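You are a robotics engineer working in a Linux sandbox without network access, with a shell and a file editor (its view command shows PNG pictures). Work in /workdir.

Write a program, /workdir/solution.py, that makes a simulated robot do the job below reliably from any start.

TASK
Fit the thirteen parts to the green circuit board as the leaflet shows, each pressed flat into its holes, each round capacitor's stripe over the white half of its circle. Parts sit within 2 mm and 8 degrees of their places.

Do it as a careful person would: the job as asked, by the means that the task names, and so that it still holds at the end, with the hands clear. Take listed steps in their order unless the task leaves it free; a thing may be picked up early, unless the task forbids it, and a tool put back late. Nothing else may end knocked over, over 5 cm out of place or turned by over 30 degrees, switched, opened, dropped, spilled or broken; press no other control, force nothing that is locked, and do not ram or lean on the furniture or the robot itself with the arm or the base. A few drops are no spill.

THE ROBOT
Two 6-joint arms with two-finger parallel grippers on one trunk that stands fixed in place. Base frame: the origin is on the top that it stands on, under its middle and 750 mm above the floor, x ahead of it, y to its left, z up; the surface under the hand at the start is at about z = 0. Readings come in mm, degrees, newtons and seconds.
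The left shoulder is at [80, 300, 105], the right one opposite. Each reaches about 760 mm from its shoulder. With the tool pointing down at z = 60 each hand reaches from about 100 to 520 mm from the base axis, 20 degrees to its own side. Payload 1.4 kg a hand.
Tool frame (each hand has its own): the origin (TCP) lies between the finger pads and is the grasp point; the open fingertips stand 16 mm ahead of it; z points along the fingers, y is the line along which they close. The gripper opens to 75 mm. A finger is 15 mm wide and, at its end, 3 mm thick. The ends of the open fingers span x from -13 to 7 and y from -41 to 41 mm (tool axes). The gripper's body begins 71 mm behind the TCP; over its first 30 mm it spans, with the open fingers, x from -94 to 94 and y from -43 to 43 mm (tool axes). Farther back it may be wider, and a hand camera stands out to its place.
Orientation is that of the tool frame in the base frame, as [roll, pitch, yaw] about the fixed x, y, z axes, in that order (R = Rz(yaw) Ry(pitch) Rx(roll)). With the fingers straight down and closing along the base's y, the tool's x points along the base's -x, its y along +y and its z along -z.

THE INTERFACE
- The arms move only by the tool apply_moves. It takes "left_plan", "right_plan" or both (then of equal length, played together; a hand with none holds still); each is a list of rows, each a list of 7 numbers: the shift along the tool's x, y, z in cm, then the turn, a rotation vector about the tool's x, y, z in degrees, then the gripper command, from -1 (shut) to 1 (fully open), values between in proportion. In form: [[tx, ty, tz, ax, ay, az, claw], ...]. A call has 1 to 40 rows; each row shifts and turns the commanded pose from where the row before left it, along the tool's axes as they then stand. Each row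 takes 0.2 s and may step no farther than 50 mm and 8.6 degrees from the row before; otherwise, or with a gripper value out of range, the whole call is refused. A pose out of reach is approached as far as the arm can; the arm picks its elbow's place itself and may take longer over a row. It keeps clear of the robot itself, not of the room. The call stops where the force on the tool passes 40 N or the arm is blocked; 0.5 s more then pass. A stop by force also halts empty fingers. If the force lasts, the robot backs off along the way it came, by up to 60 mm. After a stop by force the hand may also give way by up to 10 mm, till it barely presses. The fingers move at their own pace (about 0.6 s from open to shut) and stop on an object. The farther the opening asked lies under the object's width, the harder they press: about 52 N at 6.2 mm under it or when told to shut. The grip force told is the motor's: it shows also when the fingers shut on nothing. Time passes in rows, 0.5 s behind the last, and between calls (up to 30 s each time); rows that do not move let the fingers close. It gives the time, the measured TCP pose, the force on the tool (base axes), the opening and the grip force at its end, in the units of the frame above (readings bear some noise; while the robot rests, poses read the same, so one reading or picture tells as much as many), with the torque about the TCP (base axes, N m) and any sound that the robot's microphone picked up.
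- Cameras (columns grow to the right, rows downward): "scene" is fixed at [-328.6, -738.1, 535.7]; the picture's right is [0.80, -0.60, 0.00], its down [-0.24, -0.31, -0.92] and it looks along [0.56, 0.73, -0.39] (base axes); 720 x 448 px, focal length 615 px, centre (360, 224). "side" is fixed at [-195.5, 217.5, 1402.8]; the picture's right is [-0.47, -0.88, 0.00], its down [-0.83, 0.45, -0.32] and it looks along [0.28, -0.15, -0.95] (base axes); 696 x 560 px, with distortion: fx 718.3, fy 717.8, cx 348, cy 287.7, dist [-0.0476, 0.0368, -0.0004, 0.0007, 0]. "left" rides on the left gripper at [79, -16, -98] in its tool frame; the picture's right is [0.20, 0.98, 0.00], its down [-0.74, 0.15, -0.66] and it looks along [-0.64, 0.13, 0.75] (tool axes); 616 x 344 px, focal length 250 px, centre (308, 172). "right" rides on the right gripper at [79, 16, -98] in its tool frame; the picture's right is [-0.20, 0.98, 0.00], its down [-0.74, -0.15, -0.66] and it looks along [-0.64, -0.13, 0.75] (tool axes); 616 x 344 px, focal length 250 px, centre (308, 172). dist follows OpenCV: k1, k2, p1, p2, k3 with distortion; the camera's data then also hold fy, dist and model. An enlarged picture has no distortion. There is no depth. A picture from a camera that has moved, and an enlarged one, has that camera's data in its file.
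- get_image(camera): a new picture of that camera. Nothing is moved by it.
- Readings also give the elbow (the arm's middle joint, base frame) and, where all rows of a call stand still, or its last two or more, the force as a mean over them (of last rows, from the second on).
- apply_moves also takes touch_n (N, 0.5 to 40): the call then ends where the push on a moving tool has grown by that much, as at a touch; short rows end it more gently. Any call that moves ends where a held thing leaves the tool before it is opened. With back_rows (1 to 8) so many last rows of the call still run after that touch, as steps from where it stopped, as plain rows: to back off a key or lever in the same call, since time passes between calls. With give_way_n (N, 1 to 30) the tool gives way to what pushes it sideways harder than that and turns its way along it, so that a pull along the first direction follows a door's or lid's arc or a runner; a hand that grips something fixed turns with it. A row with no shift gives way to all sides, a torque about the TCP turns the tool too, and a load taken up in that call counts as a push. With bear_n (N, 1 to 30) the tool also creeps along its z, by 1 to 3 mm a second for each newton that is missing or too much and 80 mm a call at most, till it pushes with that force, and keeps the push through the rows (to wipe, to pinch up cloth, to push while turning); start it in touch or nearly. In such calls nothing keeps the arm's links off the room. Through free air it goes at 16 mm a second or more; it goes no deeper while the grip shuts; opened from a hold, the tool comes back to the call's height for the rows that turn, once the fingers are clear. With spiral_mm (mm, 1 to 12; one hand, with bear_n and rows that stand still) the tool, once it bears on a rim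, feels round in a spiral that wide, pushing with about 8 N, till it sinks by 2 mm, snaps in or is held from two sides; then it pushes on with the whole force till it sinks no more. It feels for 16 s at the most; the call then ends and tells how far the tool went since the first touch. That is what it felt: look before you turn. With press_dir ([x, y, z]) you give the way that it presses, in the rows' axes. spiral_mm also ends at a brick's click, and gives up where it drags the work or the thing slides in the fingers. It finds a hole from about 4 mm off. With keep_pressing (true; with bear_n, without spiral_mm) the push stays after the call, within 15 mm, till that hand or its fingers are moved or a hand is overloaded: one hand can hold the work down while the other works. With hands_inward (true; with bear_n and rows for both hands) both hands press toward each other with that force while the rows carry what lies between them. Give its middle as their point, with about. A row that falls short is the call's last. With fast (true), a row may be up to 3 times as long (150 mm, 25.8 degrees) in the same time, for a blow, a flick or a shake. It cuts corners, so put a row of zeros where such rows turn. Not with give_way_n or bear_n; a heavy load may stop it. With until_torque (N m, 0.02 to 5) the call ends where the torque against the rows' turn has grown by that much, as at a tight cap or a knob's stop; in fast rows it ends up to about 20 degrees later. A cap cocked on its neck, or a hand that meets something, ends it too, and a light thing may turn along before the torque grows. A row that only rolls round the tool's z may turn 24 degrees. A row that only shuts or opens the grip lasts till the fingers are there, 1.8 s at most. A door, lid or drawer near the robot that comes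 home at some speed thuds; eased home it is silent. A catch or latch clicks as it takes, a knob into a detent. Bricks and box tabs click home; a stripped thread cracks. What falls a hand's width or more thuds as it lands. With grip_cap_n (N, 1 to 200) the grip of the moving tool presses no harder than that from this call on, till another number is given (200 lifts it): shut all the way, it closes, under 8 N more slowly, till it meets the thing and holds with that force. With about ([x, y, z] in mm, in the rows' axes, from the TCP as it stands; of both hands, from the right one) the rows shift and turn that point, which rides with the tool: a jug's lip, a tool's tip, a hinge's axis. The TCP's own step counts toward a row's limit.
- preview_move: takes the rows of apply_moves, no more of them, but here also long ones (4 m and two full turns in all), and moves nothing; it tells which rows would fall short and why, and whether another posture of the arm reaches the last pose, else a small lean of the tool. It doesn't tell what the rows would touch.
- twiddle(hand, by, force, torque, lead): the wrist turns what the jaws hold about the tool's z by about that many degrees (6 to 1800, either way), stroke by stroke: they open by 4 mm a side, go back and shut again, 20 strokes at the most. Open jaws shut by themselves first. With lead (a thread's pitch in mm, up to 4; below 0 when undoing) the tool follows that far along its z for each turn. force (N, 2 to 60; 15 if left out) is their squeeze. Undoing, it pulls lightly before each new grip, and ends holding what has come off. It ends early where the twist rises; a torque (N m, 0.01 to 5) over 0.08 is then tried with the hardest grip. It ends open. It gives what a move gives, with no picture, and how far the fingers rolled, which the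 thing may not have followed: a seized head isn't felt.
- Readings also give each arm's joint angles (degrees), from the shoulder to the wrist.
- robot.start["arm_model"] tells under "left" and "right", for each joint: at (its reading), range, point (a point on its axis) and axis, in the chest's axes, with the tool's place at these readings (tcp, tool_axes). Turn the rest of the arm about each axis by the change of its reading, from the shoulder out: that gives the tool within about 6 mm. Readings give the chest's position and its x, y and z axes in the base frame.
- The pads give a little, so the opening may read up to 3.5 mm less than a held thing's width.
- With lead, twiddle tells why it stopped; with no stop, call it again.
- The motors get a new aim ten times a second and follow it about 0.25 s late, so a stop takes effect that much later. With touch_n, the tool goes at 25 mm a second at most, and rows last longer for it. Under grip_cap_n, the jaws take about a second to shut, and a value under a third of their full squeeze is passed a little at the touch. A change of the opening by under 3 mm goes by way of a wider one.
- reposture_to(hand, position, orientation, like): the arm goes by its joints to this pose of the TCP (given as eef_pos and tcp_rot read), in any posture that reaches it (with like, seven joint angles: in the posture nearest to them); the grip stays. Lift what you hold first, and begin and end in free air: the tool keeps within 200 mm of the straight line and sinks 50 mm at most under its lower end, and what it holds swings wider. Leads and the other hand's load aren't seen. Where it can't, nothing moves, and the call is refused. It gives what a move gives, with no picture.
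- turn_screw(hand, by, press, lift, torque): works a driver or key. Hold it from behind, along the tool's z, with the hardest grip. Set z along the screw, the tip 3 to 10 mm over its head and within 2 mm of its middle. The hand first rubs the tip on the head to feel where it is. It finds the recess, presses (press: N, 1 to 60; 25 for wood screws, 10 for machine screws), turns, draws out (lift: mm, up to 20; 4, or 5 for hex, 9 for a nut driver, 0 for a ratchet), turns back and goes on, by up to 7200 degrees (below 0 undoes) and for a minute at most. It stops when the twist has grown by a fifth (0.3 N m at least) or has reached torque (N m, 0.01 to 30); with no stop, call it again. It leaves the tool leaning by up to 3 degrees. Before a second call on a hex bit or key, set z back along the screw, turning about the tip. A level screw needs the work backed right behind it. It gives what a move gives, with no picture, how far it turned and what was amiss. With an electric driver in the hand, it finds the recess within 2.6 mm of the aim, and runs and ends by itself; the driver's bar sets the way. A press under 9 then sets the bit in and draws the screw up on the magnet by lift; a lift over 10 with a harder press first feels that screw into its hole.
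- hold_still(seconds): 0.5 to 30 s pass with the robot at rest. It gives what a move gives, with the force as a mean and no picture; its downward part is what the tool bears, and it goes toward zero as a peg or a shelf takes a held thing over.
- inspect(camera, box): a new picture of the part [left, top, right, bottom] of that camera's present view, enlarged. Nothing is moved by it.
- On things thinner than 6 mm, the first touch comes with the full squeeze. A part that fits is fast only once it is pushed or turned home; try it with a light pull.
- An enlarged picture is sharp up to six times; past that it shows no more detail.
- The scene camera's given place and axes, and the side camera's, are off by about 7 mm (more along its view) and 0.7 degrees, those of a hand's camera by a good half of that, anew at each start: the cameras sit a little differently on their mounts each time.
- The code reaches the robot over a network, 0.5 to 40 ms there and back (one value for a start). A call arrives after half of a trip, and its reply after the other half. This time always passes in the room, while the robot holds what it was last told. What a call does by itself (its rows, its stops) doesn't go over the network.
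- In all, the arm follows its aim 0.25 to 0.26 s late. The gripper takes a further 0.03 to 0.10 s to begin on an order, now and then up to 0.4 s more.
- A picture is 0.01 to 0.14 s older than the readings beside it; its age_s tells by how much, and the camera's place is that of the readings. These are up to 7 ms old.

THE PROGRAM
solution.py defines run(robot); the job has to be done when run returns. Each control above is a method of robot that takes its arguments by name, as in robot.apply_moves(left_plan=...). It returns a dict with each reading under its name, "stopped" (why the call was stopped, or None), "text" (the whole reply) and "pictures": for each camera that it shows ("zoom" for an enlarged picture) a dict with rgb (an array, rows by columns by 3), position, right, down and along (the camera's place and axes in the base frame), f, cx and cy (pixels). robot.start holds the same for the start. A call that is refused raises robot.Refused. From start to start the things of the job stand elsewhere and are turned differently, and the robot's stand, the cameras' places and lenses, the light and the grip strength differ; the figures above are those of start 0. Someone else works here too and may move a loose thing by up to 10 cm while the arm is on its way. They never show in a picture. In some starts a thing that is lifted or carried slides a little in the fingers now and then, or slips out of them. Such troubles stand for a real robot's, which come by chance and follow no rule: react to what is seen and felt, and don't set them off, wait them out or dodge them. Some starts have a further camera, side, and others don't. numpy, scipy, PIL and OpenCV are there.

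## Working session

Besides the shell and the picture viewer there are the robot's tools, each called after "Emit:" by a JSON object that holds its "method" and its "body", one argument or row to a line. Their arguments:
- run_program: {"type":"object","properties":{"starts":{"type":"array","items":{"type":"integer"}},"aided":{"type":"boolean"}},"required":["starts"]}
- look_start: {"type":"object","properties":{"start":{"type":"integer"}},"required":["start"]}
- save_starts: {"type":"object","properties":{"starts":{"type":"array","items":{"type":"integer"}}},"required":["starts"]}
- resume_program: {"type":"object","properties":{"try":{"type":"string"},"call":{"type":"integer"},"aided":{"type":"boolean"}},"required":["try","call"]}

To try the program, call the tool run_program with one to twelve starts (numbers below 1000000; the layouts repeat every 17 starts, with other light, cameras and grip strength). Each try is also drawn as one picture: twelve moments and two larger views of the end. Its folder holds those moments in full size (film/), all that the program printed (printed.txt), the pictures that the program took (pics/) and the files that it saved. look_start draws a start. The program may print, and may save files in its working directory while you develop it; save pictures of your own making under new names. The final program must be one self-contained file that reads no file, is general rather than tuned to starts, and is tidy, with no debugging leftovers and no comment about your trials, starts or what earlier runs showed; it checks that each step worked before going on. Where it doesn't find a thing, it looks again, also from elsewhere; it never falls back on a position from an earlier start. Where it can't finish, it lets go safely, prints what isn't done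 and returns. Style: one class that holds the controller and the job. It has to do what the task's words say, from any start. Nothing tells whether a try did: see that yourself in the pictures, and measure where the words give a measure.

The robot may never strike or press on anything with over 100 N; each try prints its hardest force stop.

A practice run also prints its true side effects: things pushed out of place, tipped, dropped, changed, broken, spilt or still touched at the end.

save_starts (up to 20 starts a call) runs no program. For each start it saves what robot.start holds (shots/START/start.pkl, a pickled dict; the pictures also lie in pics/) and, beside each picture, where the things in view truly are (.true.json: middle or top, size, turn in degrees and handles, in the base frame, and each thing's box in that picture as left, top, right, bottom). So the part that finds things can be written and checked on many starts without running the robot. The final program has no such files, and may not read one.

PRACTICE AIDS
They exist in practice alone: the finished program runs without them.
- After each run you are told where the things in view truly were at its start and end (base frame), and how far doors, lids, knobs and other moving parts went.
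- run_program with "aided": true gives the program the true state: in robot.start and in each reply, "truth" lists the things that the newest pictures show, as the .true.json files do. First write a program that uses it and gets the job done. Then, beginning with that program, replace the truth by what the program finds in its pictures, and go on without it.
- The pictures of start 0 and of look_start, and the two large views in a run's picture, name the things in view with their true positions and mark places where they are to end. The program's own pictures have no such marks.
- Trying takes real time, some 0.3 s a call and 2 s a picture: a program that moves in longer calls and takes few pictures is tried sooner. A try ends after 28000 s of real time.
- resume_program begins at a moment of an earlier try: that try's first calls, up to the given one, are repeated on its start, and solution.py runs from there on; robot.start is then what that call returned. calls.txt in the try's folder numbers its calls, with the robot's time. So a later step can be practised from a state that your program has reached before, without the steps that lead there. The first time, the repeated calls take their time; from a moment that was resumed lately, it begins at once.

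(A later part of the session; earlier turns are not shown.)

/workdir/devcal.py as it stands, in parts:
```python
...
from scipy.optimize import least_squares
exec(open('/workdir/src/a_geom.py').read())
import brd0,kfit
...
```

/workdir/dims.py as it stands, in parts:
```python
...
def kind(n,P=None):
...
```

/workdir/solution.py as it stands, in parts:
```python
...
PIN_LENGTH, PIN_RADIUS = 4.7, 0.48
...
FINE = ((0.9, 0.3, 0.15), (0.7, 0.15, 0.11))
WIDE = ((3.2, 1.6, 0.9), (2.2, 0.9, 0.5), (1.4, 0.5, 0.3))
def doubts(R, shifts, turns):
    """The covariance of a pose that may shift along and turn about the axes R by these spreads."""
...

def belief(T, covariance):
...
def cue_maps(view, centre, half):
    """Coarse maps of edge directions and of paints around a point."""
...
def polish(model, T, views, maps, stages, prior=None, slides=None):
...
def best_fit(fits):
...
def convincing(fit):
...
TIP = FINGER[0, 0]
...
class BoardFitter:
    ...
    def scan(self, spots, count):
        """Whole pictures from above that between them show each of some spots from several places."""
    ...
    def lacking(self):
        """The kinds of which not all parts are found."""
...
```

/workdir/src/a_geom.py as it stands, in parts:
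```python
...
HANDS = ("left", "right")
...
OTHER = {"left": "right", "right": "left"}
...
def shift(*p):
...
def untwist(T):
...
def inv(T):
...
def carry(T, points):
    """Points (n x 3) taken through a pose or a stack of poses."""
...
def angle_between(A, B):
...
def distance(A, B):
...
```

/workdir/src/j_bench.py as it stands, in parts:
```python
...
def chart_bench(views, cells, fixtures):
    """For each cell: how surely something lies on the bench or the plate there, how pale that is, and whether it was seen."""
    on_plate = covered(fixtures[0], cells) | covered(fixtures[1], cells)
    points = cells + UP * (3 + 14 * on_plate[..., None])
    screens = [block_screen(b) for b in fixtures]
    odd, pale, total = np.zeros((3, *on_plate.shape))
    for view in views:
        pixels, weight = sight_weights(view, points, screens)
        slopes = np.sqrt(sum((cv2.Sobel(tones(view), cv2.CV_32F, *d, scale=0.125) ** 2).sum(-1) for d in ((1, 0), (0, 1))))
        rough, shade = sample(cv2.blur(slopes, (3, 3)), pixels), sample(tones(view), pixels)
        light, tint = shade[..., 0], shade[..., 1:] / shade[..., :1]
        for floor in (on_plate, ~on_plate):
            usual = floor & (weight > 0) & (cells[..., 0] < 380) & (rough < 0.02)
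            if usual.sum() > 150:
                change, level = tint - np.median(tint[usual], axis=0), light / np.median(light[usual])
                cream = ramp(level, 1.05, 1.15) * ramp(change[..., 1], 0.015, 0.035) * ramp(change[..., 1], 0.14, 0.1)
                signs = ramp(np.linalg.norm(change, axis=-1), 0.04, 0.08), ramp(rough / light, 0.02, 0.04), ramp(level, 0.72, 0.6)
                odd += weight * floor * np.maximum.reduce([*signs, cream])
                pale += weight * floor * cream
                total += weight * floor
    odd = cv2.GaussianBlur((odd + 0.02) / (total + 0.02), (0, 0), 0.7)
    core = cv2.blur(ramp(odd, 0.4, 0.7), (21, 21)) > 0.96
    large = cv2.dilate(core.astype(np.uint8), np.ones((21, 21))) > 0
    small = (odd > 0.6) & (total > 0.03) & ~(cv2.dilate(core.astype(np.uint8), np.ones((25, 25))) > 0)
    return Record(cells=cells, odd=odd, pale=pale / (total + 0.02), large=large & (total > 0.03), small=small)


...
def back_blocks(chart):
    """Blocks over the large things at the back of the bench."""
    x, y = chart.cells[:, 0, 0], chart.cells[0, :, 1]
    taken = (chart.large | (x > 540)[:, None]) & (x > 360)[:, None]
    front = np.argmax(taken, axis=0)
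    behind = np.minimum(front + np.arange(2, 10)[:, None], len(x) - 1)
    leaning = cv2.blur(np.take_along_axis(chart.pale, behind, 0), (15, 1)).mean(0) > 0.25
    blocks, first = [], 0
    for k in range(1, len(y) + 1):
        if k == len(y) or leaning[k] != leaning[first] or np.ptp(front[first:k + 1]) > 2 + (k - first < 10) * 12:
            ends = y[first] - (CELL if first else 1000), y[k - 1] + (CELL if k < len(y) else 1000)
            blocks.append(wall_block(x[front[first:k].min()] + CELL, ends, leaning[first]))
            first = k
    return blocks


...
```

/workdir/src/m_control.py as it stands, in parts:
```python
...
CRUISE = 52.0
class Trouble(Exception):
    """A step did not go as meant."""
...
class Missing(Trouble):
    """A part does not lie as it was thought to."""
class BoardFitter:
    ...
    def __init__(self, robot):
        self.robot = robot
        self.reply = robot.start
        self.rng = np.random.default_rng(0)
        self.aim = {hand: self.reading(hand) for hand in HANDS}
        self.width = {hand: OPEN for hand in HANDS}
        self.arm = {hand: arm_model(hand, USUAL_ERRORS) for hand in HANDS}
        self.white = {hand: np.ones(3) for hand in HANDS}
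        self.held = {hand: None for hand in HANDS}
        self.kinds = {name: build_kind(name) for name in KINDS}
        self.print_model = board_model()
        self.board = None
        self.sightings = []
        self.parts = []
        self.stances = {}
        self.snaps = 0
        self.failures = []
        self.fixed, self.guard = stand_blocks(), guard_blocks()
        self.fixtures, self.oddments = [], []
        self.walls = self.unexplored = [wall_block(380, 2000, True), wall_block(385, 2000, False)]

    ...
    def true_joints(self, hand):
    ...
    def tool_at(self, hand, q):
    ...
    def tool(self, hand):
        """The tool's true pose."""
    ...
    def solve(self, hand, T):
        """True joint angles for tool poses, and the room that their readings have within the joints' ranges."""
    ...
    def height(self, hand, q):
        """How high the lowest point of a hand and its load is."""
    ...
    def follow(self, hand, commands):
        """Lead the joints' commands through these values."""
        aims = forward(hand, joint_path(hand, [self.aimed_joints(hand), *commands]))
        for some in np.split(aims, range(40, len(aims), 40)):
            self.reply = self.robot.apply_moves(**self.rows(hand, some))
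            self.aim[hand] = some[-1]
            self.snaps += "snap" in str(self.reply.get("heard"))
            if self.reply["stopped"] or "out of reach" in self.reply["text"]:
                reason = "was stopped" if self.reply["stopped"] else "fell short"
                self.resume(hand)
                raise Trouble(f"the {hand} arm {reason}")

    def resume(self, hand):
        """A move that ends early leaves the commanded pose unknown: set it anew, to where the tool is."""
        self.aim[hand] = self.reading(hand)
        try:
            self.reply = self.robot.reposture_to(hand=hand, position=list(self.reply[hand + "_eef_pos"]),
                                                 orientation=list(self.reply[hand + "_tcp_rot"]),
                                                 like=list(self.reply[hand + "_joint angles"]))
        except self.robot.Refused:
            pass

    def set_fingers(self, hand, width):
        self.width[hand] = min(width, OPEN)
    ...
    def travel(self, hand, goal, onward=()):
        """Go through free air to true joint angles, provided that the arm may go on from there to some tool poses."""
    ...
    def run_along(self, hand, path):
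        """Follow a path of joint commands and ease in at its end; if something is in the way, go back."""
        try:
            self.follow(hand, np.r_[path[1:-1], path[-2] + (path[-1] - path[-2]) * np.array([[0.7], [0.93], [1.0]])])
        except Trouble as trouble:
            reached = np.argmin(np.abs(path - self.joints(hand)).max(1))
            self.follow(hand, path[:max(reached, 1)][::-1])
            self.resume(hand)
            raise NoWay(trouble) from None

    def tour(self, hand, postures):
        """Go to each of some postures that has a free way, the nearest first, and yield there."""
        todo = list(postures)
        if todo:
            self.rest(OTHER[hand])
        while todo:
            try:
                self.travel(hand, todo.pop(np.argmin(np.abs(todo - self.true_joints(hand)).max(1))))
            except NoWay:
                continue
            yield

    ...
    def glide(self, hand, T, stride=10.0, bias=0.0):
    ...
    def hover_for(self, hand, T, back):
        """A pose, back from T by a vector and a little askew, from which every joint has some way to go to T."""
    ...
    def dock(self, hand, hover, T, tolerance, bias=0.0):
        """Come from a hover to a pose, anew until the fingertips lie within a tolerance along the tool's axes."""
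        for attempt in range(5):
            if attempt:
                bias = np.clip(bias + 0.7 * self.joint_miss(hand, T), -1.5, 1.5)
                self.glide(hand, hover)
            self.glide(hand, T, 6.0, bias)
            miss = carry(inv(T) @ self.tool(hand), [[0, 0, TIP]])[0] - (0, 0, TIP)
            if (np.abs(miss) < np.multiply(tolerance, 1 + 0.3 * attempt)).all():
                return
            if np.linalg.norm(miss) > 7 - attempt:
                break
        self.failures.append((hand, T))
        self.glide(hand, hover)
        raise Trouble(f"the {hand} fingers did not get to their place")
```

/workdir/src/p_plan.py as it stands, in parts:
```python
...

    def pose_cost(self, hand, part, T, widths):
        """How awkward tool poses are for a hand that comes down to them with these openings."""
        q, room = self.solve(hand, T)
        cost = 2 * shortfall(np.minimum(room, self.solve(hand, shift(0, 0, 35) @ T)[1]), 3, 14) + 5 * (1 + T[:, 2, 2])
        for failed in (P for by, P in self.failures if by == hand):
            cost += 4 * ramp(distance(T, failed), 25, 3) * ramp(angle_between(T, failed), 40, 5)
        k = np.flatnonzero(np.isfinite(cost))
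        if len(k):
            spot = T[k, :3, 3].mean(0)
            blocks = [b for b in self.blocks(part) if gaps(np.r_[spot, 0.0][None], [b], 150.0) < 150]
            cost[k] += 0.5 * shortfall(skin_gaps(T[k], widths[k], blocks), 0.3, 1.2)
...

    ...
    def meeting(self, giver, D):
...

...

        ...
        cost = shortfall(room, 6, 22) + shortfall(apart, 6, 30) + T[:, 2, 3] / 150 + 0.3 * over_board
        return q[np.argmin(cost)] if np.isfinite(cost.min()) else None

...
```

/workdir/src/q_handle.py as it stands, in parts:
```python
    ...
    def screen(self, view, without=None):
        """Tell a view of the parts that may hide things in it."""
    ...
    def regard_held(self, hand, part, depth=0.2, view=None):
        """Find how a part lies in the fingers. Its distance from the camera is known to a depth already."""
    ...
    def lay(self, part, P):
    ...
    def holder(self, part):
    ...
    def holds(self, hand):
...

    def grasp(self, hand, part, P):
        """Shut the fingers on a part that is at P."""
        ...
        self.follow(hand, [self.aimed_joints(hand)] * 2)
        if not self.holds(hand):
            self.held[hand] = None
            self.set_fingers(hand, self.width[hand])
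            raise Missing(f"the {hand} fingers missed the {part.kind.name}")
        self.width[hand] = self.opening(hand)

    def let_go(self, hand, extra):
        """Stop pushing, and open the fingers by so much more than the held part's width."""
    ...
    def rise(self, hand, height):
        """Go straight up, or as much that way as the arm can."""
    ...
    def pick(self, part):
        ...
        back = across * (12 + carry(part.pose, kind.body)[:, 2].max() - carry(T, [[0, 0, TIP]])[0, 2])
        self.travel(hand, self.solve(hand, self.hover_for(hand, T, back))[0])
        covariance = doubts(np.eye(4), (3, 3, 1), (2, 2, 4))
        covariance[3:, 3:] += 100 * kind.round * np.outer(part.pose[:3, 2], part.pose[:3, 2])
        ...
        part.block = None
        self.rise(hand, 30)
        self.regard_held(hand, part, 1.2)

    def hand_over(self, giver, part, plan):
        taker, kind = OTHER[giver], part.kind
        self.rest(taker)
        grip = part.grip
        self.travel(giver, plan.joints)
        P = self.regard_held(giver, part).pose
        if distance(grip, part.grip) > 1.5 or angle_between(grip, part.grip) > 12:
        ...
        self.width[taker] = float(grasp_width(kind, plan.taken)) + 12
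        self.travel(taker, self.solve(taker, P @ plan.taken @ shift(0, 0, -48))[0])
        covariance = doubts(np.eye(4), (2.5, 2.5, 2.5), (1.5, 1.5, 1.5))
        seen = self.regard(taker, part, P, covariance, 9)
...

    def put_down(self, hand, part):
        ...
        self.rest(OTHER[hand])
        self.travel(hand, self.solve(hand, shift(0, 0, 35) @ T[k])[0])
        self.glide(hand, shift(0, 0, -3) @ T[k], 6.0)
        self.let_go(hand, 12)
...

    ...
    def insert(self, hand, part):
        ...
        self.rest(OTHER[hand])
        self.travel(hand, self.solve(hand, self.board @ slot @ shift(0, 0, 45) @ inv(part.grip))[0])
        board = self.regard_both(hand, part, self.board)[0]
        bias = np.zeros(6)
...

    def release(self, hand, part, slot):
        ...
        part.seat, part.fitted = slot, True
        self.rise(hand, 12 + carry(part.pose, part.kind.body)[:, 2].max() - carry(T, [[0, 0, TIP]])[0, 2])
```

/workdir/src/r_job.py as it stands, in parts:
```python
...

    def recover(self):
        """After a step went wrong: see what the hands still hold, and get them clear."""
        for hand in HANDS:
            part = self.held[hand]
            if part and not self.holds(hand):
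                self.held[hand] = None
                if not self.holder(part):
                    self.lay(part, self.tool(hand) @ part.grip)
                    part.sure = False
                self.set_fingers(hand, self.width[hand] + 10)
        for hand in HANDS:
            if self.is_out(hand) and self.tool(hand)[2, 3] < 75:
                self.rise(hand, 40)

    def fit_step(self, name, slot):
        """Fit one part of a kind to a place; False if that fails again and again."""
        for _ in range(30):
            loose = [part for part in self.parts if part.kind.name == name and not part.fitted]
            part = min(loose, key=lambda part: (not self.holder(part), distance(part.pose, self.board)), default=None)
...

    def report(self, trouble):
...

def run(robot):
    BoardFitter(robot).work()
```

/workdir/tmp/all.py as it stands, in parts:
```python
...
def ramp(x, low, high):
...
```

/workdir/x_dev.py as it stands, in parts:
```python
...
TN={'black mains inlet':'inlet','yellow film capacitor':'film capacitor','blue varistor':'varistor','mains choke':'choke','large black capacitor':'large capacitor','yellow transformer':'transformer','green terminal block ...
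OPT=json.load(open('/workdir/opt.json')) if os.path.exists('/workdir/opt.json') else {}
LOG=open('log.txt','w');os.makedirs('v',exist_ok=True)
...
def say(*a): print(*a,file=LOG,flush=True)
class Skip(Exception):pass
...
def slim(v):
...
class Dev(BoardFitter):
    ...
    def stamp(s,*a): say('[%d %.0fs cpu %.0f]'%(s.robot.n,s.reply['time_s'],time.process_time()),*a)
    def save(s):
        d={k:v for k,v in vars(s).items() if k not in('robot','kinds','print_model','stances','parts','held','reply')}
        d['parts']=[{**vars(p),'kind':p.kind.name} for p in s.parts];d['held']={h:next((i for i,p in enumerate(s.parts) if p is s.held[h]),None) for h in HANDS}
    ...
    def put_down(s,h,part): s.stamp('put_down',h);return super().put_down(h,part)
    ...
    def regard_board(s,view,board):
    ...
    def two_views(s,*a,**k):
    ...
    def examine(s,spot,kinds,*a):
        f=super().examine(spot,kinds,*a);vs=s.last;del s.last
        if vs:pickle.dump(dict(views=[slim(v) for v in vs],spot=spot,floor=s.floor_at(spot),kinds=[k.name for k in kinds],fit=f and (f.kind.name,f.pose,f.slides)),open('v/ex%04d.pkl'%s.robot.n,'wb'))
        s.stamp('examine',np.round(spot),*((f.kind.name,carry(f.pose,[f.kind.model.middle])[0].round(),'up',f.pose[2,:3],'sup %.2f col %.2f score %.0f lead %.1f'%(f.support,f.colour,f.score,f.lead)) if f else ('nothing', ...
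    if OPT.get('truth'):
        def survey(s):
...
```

```bash
cd /workdir && cat dev.py t_sv.py t_sv3.py t_ck.py t_ex.py; nproc; free -g
```

```text
import glob,pickle,sys,os
_s=''.join(open(_f).read() for _f in sorted(glob.glob('/workdir/src/[a-z]_*.py')));open('/workdir/tmp/all.py','w').write(_s);exec(compile(_s,'/workdir/tmp/all.py','exec'))
np.set_printoptions(precision=2,suppress=True,linewidth=200)
from mont import mont
LONG=dict(trafo='transformer',small='small capacitor',large='large capacitor',silver='silver heat sink',black='black heat sink',film='film capacitor')
def mkview(p,C,doubt=1.5): return Record(rgb=p['rgb'],f=p['f'],centre=np.array([p['cx'],p['cy']])-.5,camera=C,doubt=doubt,screens=[],tones=None)
def overlay(model,T,view,slide=(0,0),S=340,pad=1.08,draw=True):
    ctr=carry(T,[model.middle])[0]+view.camera[:3,:2]@np.array(slide,float);C=view.camera;al=unit(ctr-C[:3,3]);r=unit(np.cross(al,UP+[.01,0,0]));R=np.stack([r,np.cross(al,r),al],1)
    f=S/2/(model.radius*pad)*np.linalg.norm(ctr-C[:3,3]);v=Record(camera=pose(R,C[:3,3]),f=f,centre=np.array([S/2-.5]*2))
    g=np.stack(np.meshgrid(np.arange(S),np.arange(S)),-1);rays=np.dstack([(g-v.centre)/f,np.ones((S,S))])@R.T
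    im=sample(view.rgb,project(view,C[:3,3]+rays*100)[0]);im=(255*(im[:,:,::-1]/255.)**.7).astype(np.uint8).copy()
    if draw:
        p,a,w=seen_edges(model,carry(inv(T),[C[:3,3]])[0]);p=carry(T,p)+C[:3,:2]@np.array(slide,float);ok=unscreened(view,p)
        for u,ww in zip(project(v,p[ok])[0],w[ok]): cv2.circle(im,tuple(np.round(u*16).astype(int).tolist()),11,(0,0,255) if ww>.45 else (255,0,255),-1,cv2.LINE_AA,4)
    return im

def fake(k=0,board_y=None):
    class R: start=pickle.load(open(f'/workdir/shots/{k}/start.pkl','rb'))
    c=BoardFitter(R);c.reply=dict(c.reply)
    for h in HANDS:put(c,h,REST)
    if board_y is not None:c.board=pose(rot([0,0,-90]),[275,board_y,22])
    return c
def put(c,h,q):
    T=forward(h,c.motor_joints(h,q));c.reply[h+'_eef_pos']=T[:3,3];c.reply[h+'_tcp_rot']=Rotation.from_matrix(T[:3,:3]).as_euler('xyz',degrees=True);c.aim[h]=T
from t_ck import *
def scan_of(d):
    c=restore(sorted(glob.glob(d+'/v/ck*.pkl'))[0]);return c,[load_view(x) for x in pickle.load(open(d+'/scan.pkl','rb'))]
if __name__=='__main__':
    c,vs=scan_of(sys.argv[1]);mont([v.rgb[:,:,::-1] for v in vs[:15]],'tmp/a.png',3,460)
    F=shift(260,c.board[1,3],float(sys.argv[2]))@turn(0,0,-90)@turn(180,0,0);fl=[]
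    for v in vs:
        own=~hidden(v.screens[0][1],carry(inv(v.tool)@v.camera,np.dstack([(np.stack(np.meshgrid(np.arange(0,616,4),np.arange(0,344,4)),-1)-v.centre)/v.f,np.ones((86,154))]).reshape(-1,3)*300),carry(inv(v.tool),[v.camera[:3,3]])[0],4).reshape(86,154)
        m=flatten(v,F,(560,320),.8,cv2.resize(own.astype(np.uint8),(616,344),interpolation=0));f=flatten(v,F,(560,320),.8).astype(np.float32);f[m==0]=np.nan;fl.append(f)
    im=np.nan_to_num(np.nanmedian(fl,0)).astype(np.uint8);cv2.imwrite('tmp/b.png',im[:,:,::-1])
from t_sv import *
import time
def arms_of(c,v):return np.r_[c.body(v.hand,v.q)[:LINKS-2],c.body(OTHER[v.hand],np.array([-35.0, -32.0, 112.0, 72.0, 90.0, 0.0]))]
def draw(m,blocks,S=1.7):
    im=np.dstack([m.odd*(1-m.pale),m.odd*~m.small,m.odd])*255*np.where(m.large,.5,1)[...,None];im=cv2.resize(im[::-1,::-1].astype(np.uint8),None,fx=S,fy=S)
    for b in blocks:
        p=carry(b.pose,np.c_[rectangle(*b.half[:2]),np.full(4,-b.half[2])]);u=((m.cells[-1,-1,:2]-p[:,:2])/CELL+.5)*S
        cv2.polylines(im,[u[:,::-1].round().astype(np.int32)],True,(0,255,0) if b.half[2]>100 else (255,128,0),1)
    return im
if __name__=='__main__':
  ims=[]
  for s in sys.argv[1:]:
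    c,vs=scan_of(f'runs/020_start{s}')
    for v in vs:v.arms=arms_of(c,v)
    cells=bench_cells(c.board);m=chart_bench(vs,cells,c.fixtures+c.fixed[1:]);w=back_blocks(m);print(s,len(w));pickle.dump(w,open(f'tmp/walls{s}.pkl','wb'))
    ims.append(draw(m,w+blob_blocks(m)))
  mont(ims,'tmp/a.png',2)
from dev import *
from t_ex import load_view
def restore(f):
    d=pickle.load(open(f,'rb'));c=fake();d.pop('n');d.pop('start_pictures');vars(c).update(d)
    c.parts=[Record(**{**p,'kind':c.kinds[p['kind']]}) for p in d['parts']];c.held={h:None if i is None else c.parts[i] for h,i in d['held'].items()};c.fixed=stand_blocks();c.guard=guard_blocks();c.fixtures=fixture_blocks(c.board);return c
if __name__=='__main__':
  import time
  for s in map(int,sys.argv[2:]):
    fs=sorted(glob.glob(f'runs/{sys.argv[1]}_start{s}/v/ck*.pkl'))
    if len(fs)<2:continue
    c=restore(fs[1]);print('==',s,'board',c.board[:3,3])
    for h in HANDS:put(c,h,REST)
    for p in c.parts:
        p.slot=next(shift(u,v,0) for n,u,v in STEPS if n==p.kind.name);t=time.time();r=c.plan_pick(p,p.pose)
        if not r or r.cost>9:print('  ',p.kind.name,carry(p.pose,[p.kind.centre])[0].round(),'board uv',carry(inv(c.board)@p.pose,[p.kind.centre])[0].round(),p.pose[2,:3],r and (r.hand,round(r.cost,1)))
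from dev import *
def load_view(d):
    v=Record(**{k:x for k,x in d.items() if k!='jpg'});v.rgb=cv2.imdecode(d['jpg'],1)[:,:,::-1].copy();v.tones=None;return v
if __name__=='__main__':
    ims=[]
    for f in sorted(glob.glob(sys.argv[1]+'/v/ex*.pkl'))[:8]:
        d=pickle.load(open(f,'rb'))
        for x in d['views']:
            v=load_view(x);im=v.rgb[:,:,::-1].copy();p=project(v,np.r_[d['spot'][:2],d['floor']+10])[0]
            cv2.circle(im,tuple(p.astype(int).tolist()),4,(0,0,255),1);cv2.putText(im,f[-10:-4]+' '+v.hand+' '+d['kinds'][0]+' '+str(v.white.round(2)),(5,20),0,.6,(0,0,255),2);ims.append(cv2.resize(im,None,fx=.55,fy=.55))
    cv2.imwrite('tmp/a.png',np.vstack([np.hstack(ims[i:i+4]) for i in range(0,len(ims)-3,4)]))
2
               total        used        free      shared  buff/cache   available
Mem:               3           0           3           0           0           3
Swap:              0           0           0
```

```bash
cd /workdir && export OMP_NUM_THREADS=1 && python3 - <<'E'
import re
s=open('src/j_bench.py').read()
s=s.replace("""    core = cv2.blur(ramp(odd, 0.4, 0.7), (21, 21)) > 0.96
    large = cv2.dilate(core.astype(np.uint8), np.ones((21, 21))) > 0
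    small = (odd > 0.6) & (total > 0.03) & ~(cv2.dilate(core.astype(np.uint8), np.ones((25, 25))) > 0)
    return Record(cells=cells, odd=odd, pale=pale / (total + 0.02), large=large & (total > 0.03), small=small)
""","""    seen = total > 0.03
    core = (cv2.blur(ramp(odd, 0.4, 0.7) * (seen | (cells[..., 0] > 385)), (21, 21)) > 0.96).astype(np.uint8)
    large, fringe = (cv2.dilate(core, np.ones((size, size))) > 0 for size in (21, 25))
    return Record(cells=cells, odd=odd, pale=pale / (total + 0.02), large=large, small=(odd > 0.6) & seen & ~fringe)
""")
s=s.replace("""    leaning = cv2.blur(np.take_along_axis(chart.pale, behind, 0), (15, 1)).mean(0) > 0.25
""","""    leaning = cv2.blur(np.take_along_axis(chart.pale, behind, 0), (15, 1)).mean(0) > 0.25
    leaning = cv2.morphologyEx(leaning[None].astype(np.uint8), cv2.MORPH_CLOSE, np.ones((1, 41)))[0] > 0
""")
open('src/j_bench.py','w').write(s)
E
python3 t_sv3.py 34 35 36 37 38 39
```

```text
34 12
35 22
36 11
37 16
38 13
39 13
```

View /workdir/tmp/a.png

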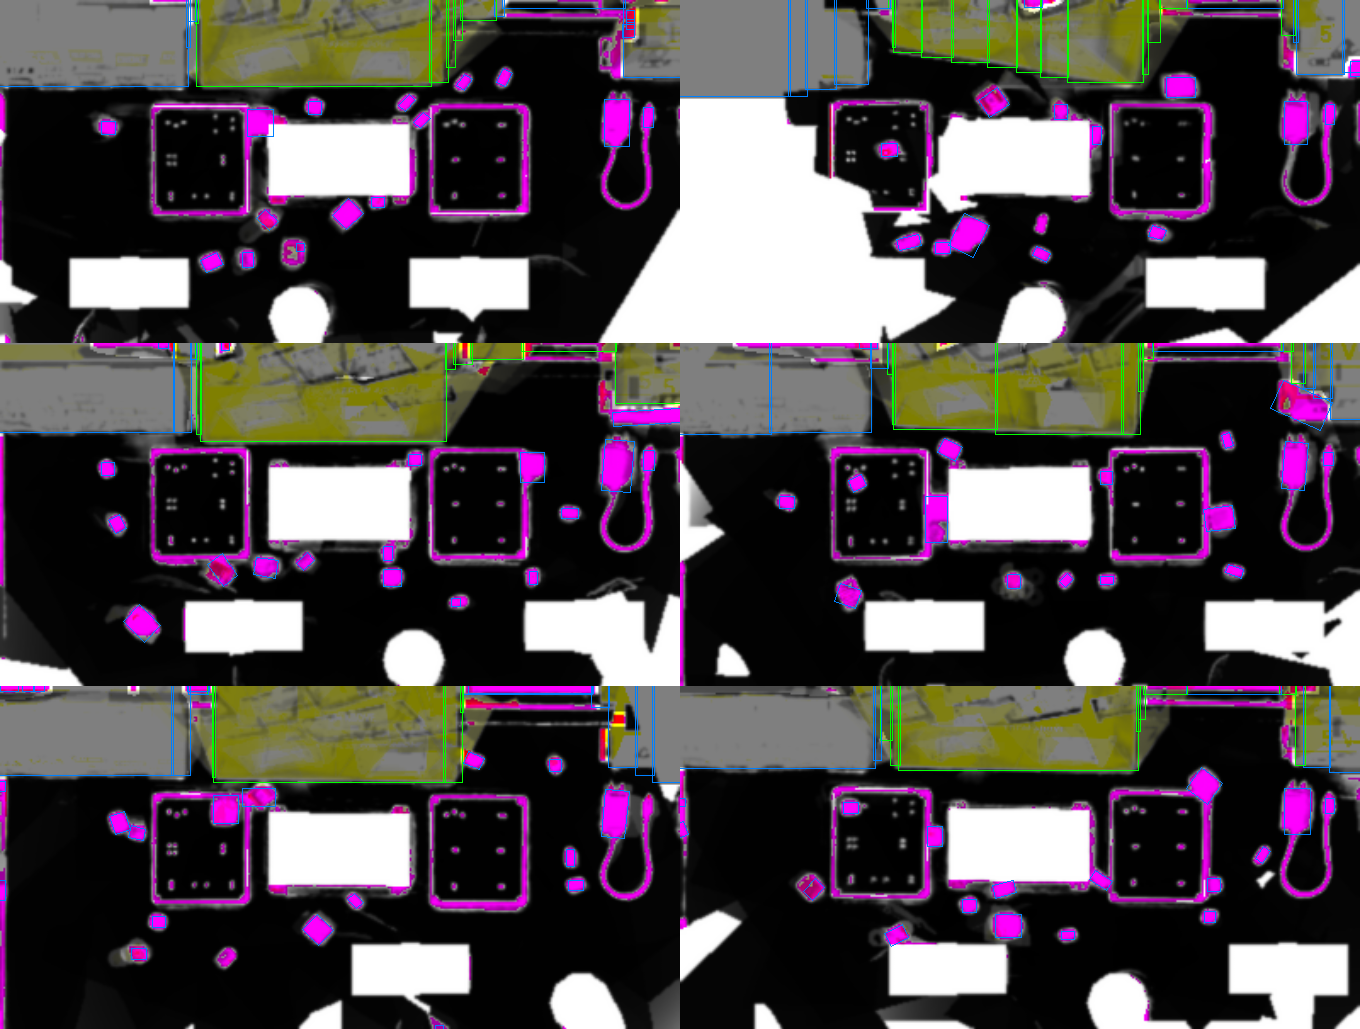

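```bash
cd /workdir && export OMP_NUM_THREADS=1 && python3 - <<'E'
def sub(f,a,b,n=1):
    s=open(f).read();assert s.count(a)>=1,(f,a);open(f,'w').write(s.replace(a,b) if n==0 else s.replace(a,b,n))
sub('src/a_geom.py',"import re\n","import re\nfrom contextlib import suppress\n")
m='src/m_control.py'
sub(m,"        self.failures = []\n","        self.goals, self.failures = [], []\n")
sub(m,"""                self.resume(hand)
                raise Trouble(f"the {hand} arm {reason}")
""","""                self.resume(hand)
                self.check_hold(hand)
                raise Trouble(f"the {hand} arm {reason}")
""")
sub(m,"""        try:
            self.reply = self.robot.reposture_to(hand=hand, position=list(self.reply[hand + "_eef_pos"]),
                                                 orientation=list(self.reply[hand + "_tcp_rot"]),
                                                 like=list(self.reply[hand + "_joint angles"]))
        except self.robot.Refused:
            pass
""","""        with suppress(self.robot.Refused):
            self.reply = self.robot.reposture_to(hand=hand, position=list(self.reply[hand + "_eef_pos"]),
                                                 orientation=list(self.reply[hand + "_tcp_rot"]),
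                                                 like=list(self.reply[hand + "_joint angles"]))
""")
sub(m,"""        except Trouble as trouble:
            reached""","""        except Missing:
            raise
        except Trouble as trouble:
            reached""")
sub(m,"""    def tour(self, hand, postures):""",'''    def approach(self, hand, hover, T):
        """Travel to a hover from which the tool is to go on to T. Should the step fail, such poses are avoided."""
        self.goals.append((hand, T))
        self.travel(hand, self.solve(hand, hover)[0], [T])

    def tour(self, hand, postures):''')
sub(m,"""        self.failures.append((hand, T))
        self.glide(hand, hover)""","""        self.glide(hand, hover)""")
p='src/p_plan.py'
sub(p,'''    def pose_cost(self, hand, part, T, widths):''','''    def ill_fame(self, hand, T):
        """A cost for tool poses near those at which a hand has failed."""
        return sum(4 * ramp(distance(T, P), 25, 3) * ramp(angle_between(T, P), 40, 5) for by, P in self.failures if by == hand)

    def pose_cost(self, hand, part, T, widths):''')
sub(p,"""        for failed in (P for by, P in self.failures if by == hand):
            cost += 4 * ramp(distance(T, failed), 25, 3) * ramp(angle_between(T, failed), 40, 5)
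""","""        cost += self.ill_fame(hand, T)
""")
sub(p,"""        return q[np.argmin(cost)] if""","""        cost += self.ill_fame(giver, T)
        return q[np.argmin(cost)] if""")
q='src/q_handle.py'
sub(q,'''    def grasp(self, hand, part, P):''','''    def check_hold(self, hand):
        """Note where a part has left the fingers, if it has."""
        part = self.held[hand]
        if part and not self.holds(hand):
            self.held[hand] = None
            if not self.holder(part):
                self.lay(part, self.tool(hand) @ part.grip)
            self.set_fingers(hand, self.width[hand] + 6)
            raise Missing(f"the {part.kind.name} is not in the {hand} fingers")

    def grasp(self, hand, part, P):''')
sub(q,"""        if not self.holds(hand):
            self.held[hand] = None
            self.set_fingers(hand, self.width[hand])
            raise Missing(f"the {hand} fingers missed the {part.kind.name}")
""","""        self.check_hold(hand)
""")
sub(q,"        self.travel(hand, self.solve(hand, self.hover_for(hand, T, back))[0])\n","        self.approach(hand, self.hover_for(hand, T, back), T)\n")
sub(q,"""        self.rise(hand, 30)
        self.regard_held(hand, part, 1.2)
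""","""        self.rise(hand, 30)
        self.check_hold(hand)
        if distance(self.tool(hand), T) < 8:
            self.let_go(hand, 7)
            self.lay(part, P)
            raise Missing(f"the {kind.name} is stuck")
        self.regard_held(hand, part, 1.2)
""")
sub(q,"""        self.travel(giver, plan.joints)
""","""        self.goals.append((giver, self.tool_at(giver, plan.joints)))
        self.travel(giver, plan.joints)
""")
sub(q,"        self.travel(taker, self.solve(taker, P @ plan.taken @ shift(0, 0, -48))[0])\n","        self.approach(taker, P @ plan.taken @ shift(0, 0, -48), P @ plan.taken)\n")
sub(q,"        self.travel(hand, self.solve(hand, shift(0, 0, 35) @ T[k])[0])\n","        self.approach(hand, shift(0, 0, 35) @ T[k], T[k])\n")
sub(q,"        self.travel(hand, self.solve(hand, self.board @ slot @ shift(0, 0, 45) @ inv(part.grip))[0])\n","        T = self.board @ slot @ inv(part.grip)\n        self.approach(hand, shift(0, 0, 45) @ T, T)\n")
sub(q,'''        self.rise(hand, 12 + carry(part.pose, part.kind.body)[:, 2].max() - carry(T, [[0, 0, TIP]])[0, 2])
''','''        self.rise(hand, 12 + carry(part.pose, part.kind.body)[:, 2].max() - carry(T, [[0, 0, TIP]])[0, 2])
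        self.verify(part)

    def measure(self, part):
        """How a part stands against its place on the board, as seen from two sides; None if it doesn't show there."""
        model, seat = part.kind.model, self.board @ part.seat
        middle = carry(seat, [model.middle])[0]
        views = self.two_views(middle, 100)
        for view in views:
            fingers = view.screens
            back = self.board @ inv(self.regard_board(self.screen(view), self.board))
            view.camera, view.screens, view.doubt = back @ view.camera, [(back @ T, pack) for T, pack in fingers], 0.15
        maps = [cue_maps(self.screen(view, part), middle, model.radius + 8) for view in views]
        prior, slides = belief(seat, doubts(seat, (2, 2, 3), (5, 5, 8))), np.zeros((len(views), 2))
        fit = best_fit(polish(model, seat @ shift(0, 0, lift), views, maps, stages + FINE, prior, slides)
                       for lift, stages in ((0, FINE[:1]), (0, WIDE), (PIN_LENGTH, WIDE)))
        return inv(seat) @ fit.pose if convincing(fit) else None

    def verify(self, part):
        self.measure(part)
''')
r='src/r_job.py'
s=open(r).read();a=s.index('    def recover(self):');b=s.index('    def fit_step(')
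s=s[:a]+'''    def recover(self):
        """After a step went wrong: see what the hands still hold, and get them clear."""
        self.failures += self.goals
        for hand in sorted(HANDS, key=lambda hand: bool(self.held[hand])):
            part = self.held[hand]
            try:
                self.check_hold(hand)
            except Trouble:
                part.sure = False
            with suppress(Trouble):
                if not self.held[hand] and distance(self.tool(hand), self.tool(OTHER[hand])) < 60:
                    self.glide(hand, self.tool(hand) @ shift(0, 0, -35))
                elif self.height(hand, self.true_joints(hand)) < CRUISE - 10:
                    self.rise(hand, 40)

'''+s[b:]
s=s.replace("""        for _ in range(30):
""","""        self.failures = []
        for _ in range(30):
            self.goals = []
""")
open(r,'w').write(s)
x='x_dev.py'
s=open(x).read();a=s.index("    if OPT.get('truth'):");b=s.index('def run(robot):')
s=s[:a]+'''    def scan(s,*a):
        vs=super().scan(*a);pickle.dump([slim(v) for v in vs],open('v/sc%04d.pkl'%s.robot.n,'wb'));s.stamp('scanned',len(vs));return vs
    def survey(s,around=None):
        if s.parts and around is None:
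            s.troubles+=1
            if s.troubles>=OPT.get('troubles',99):raise Skip()
        s.stamp('survey',around);s.save();super().survey(around);s.stamp('surveyed, lacking',[k.name for k in s.lacking()],'oddments',len(s.oddments))
    def measure(s,part):
        s.stamp('measure');r=super().measure(part);vs=s.last;del s.last
        pickle.dump(dict(views=[slim(v) for v in vs],kind=part.kind.name,seat=s.board@part.seat,fit=r),open('v/me%04d.pkl'%s.robot.n,'wb'))
        say('   MEASURED',part.kind.name,None if r is None else untwist(r));return r
'''+s[b:]
s=s.replace("""        f=super().examine(spot,kinds,*a);vs=s.last;del s.last
""","""        kinds=list(kinds);f=super().examine(spot,kinds,*a);vs=s.last;del s.last
""")
s=s.replace("if k not in('robot','kinds','print_model','stances','parts','held','reply')}","if k not in('robot','kinds','print_model','stances','parts','held','reply','last')}")
s=s.replace("""            for h in HANDS:
                if s.held[h]:s.put_down(h,s.held[h])
""","""            for h in HANDS:
                if s.held[h]:
                    try:s.put_down(h,s.held[h])
                    except Trouble as t:
                        s.report(t)
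                        if s.held[h]:s.let_go(h,20)
""")
open(x,'w').write(s)
open('opt.json','w').write('{"troubles":4,"step_limit":300,"limit":1700}')
E
python3 build.py x_dev.py && python3 -m pyflakes solution.py 2>/dev/null | head; python3 -c "
import ast;ast.parse(open('solution.py').read())"
```

```text
2475 lines
```

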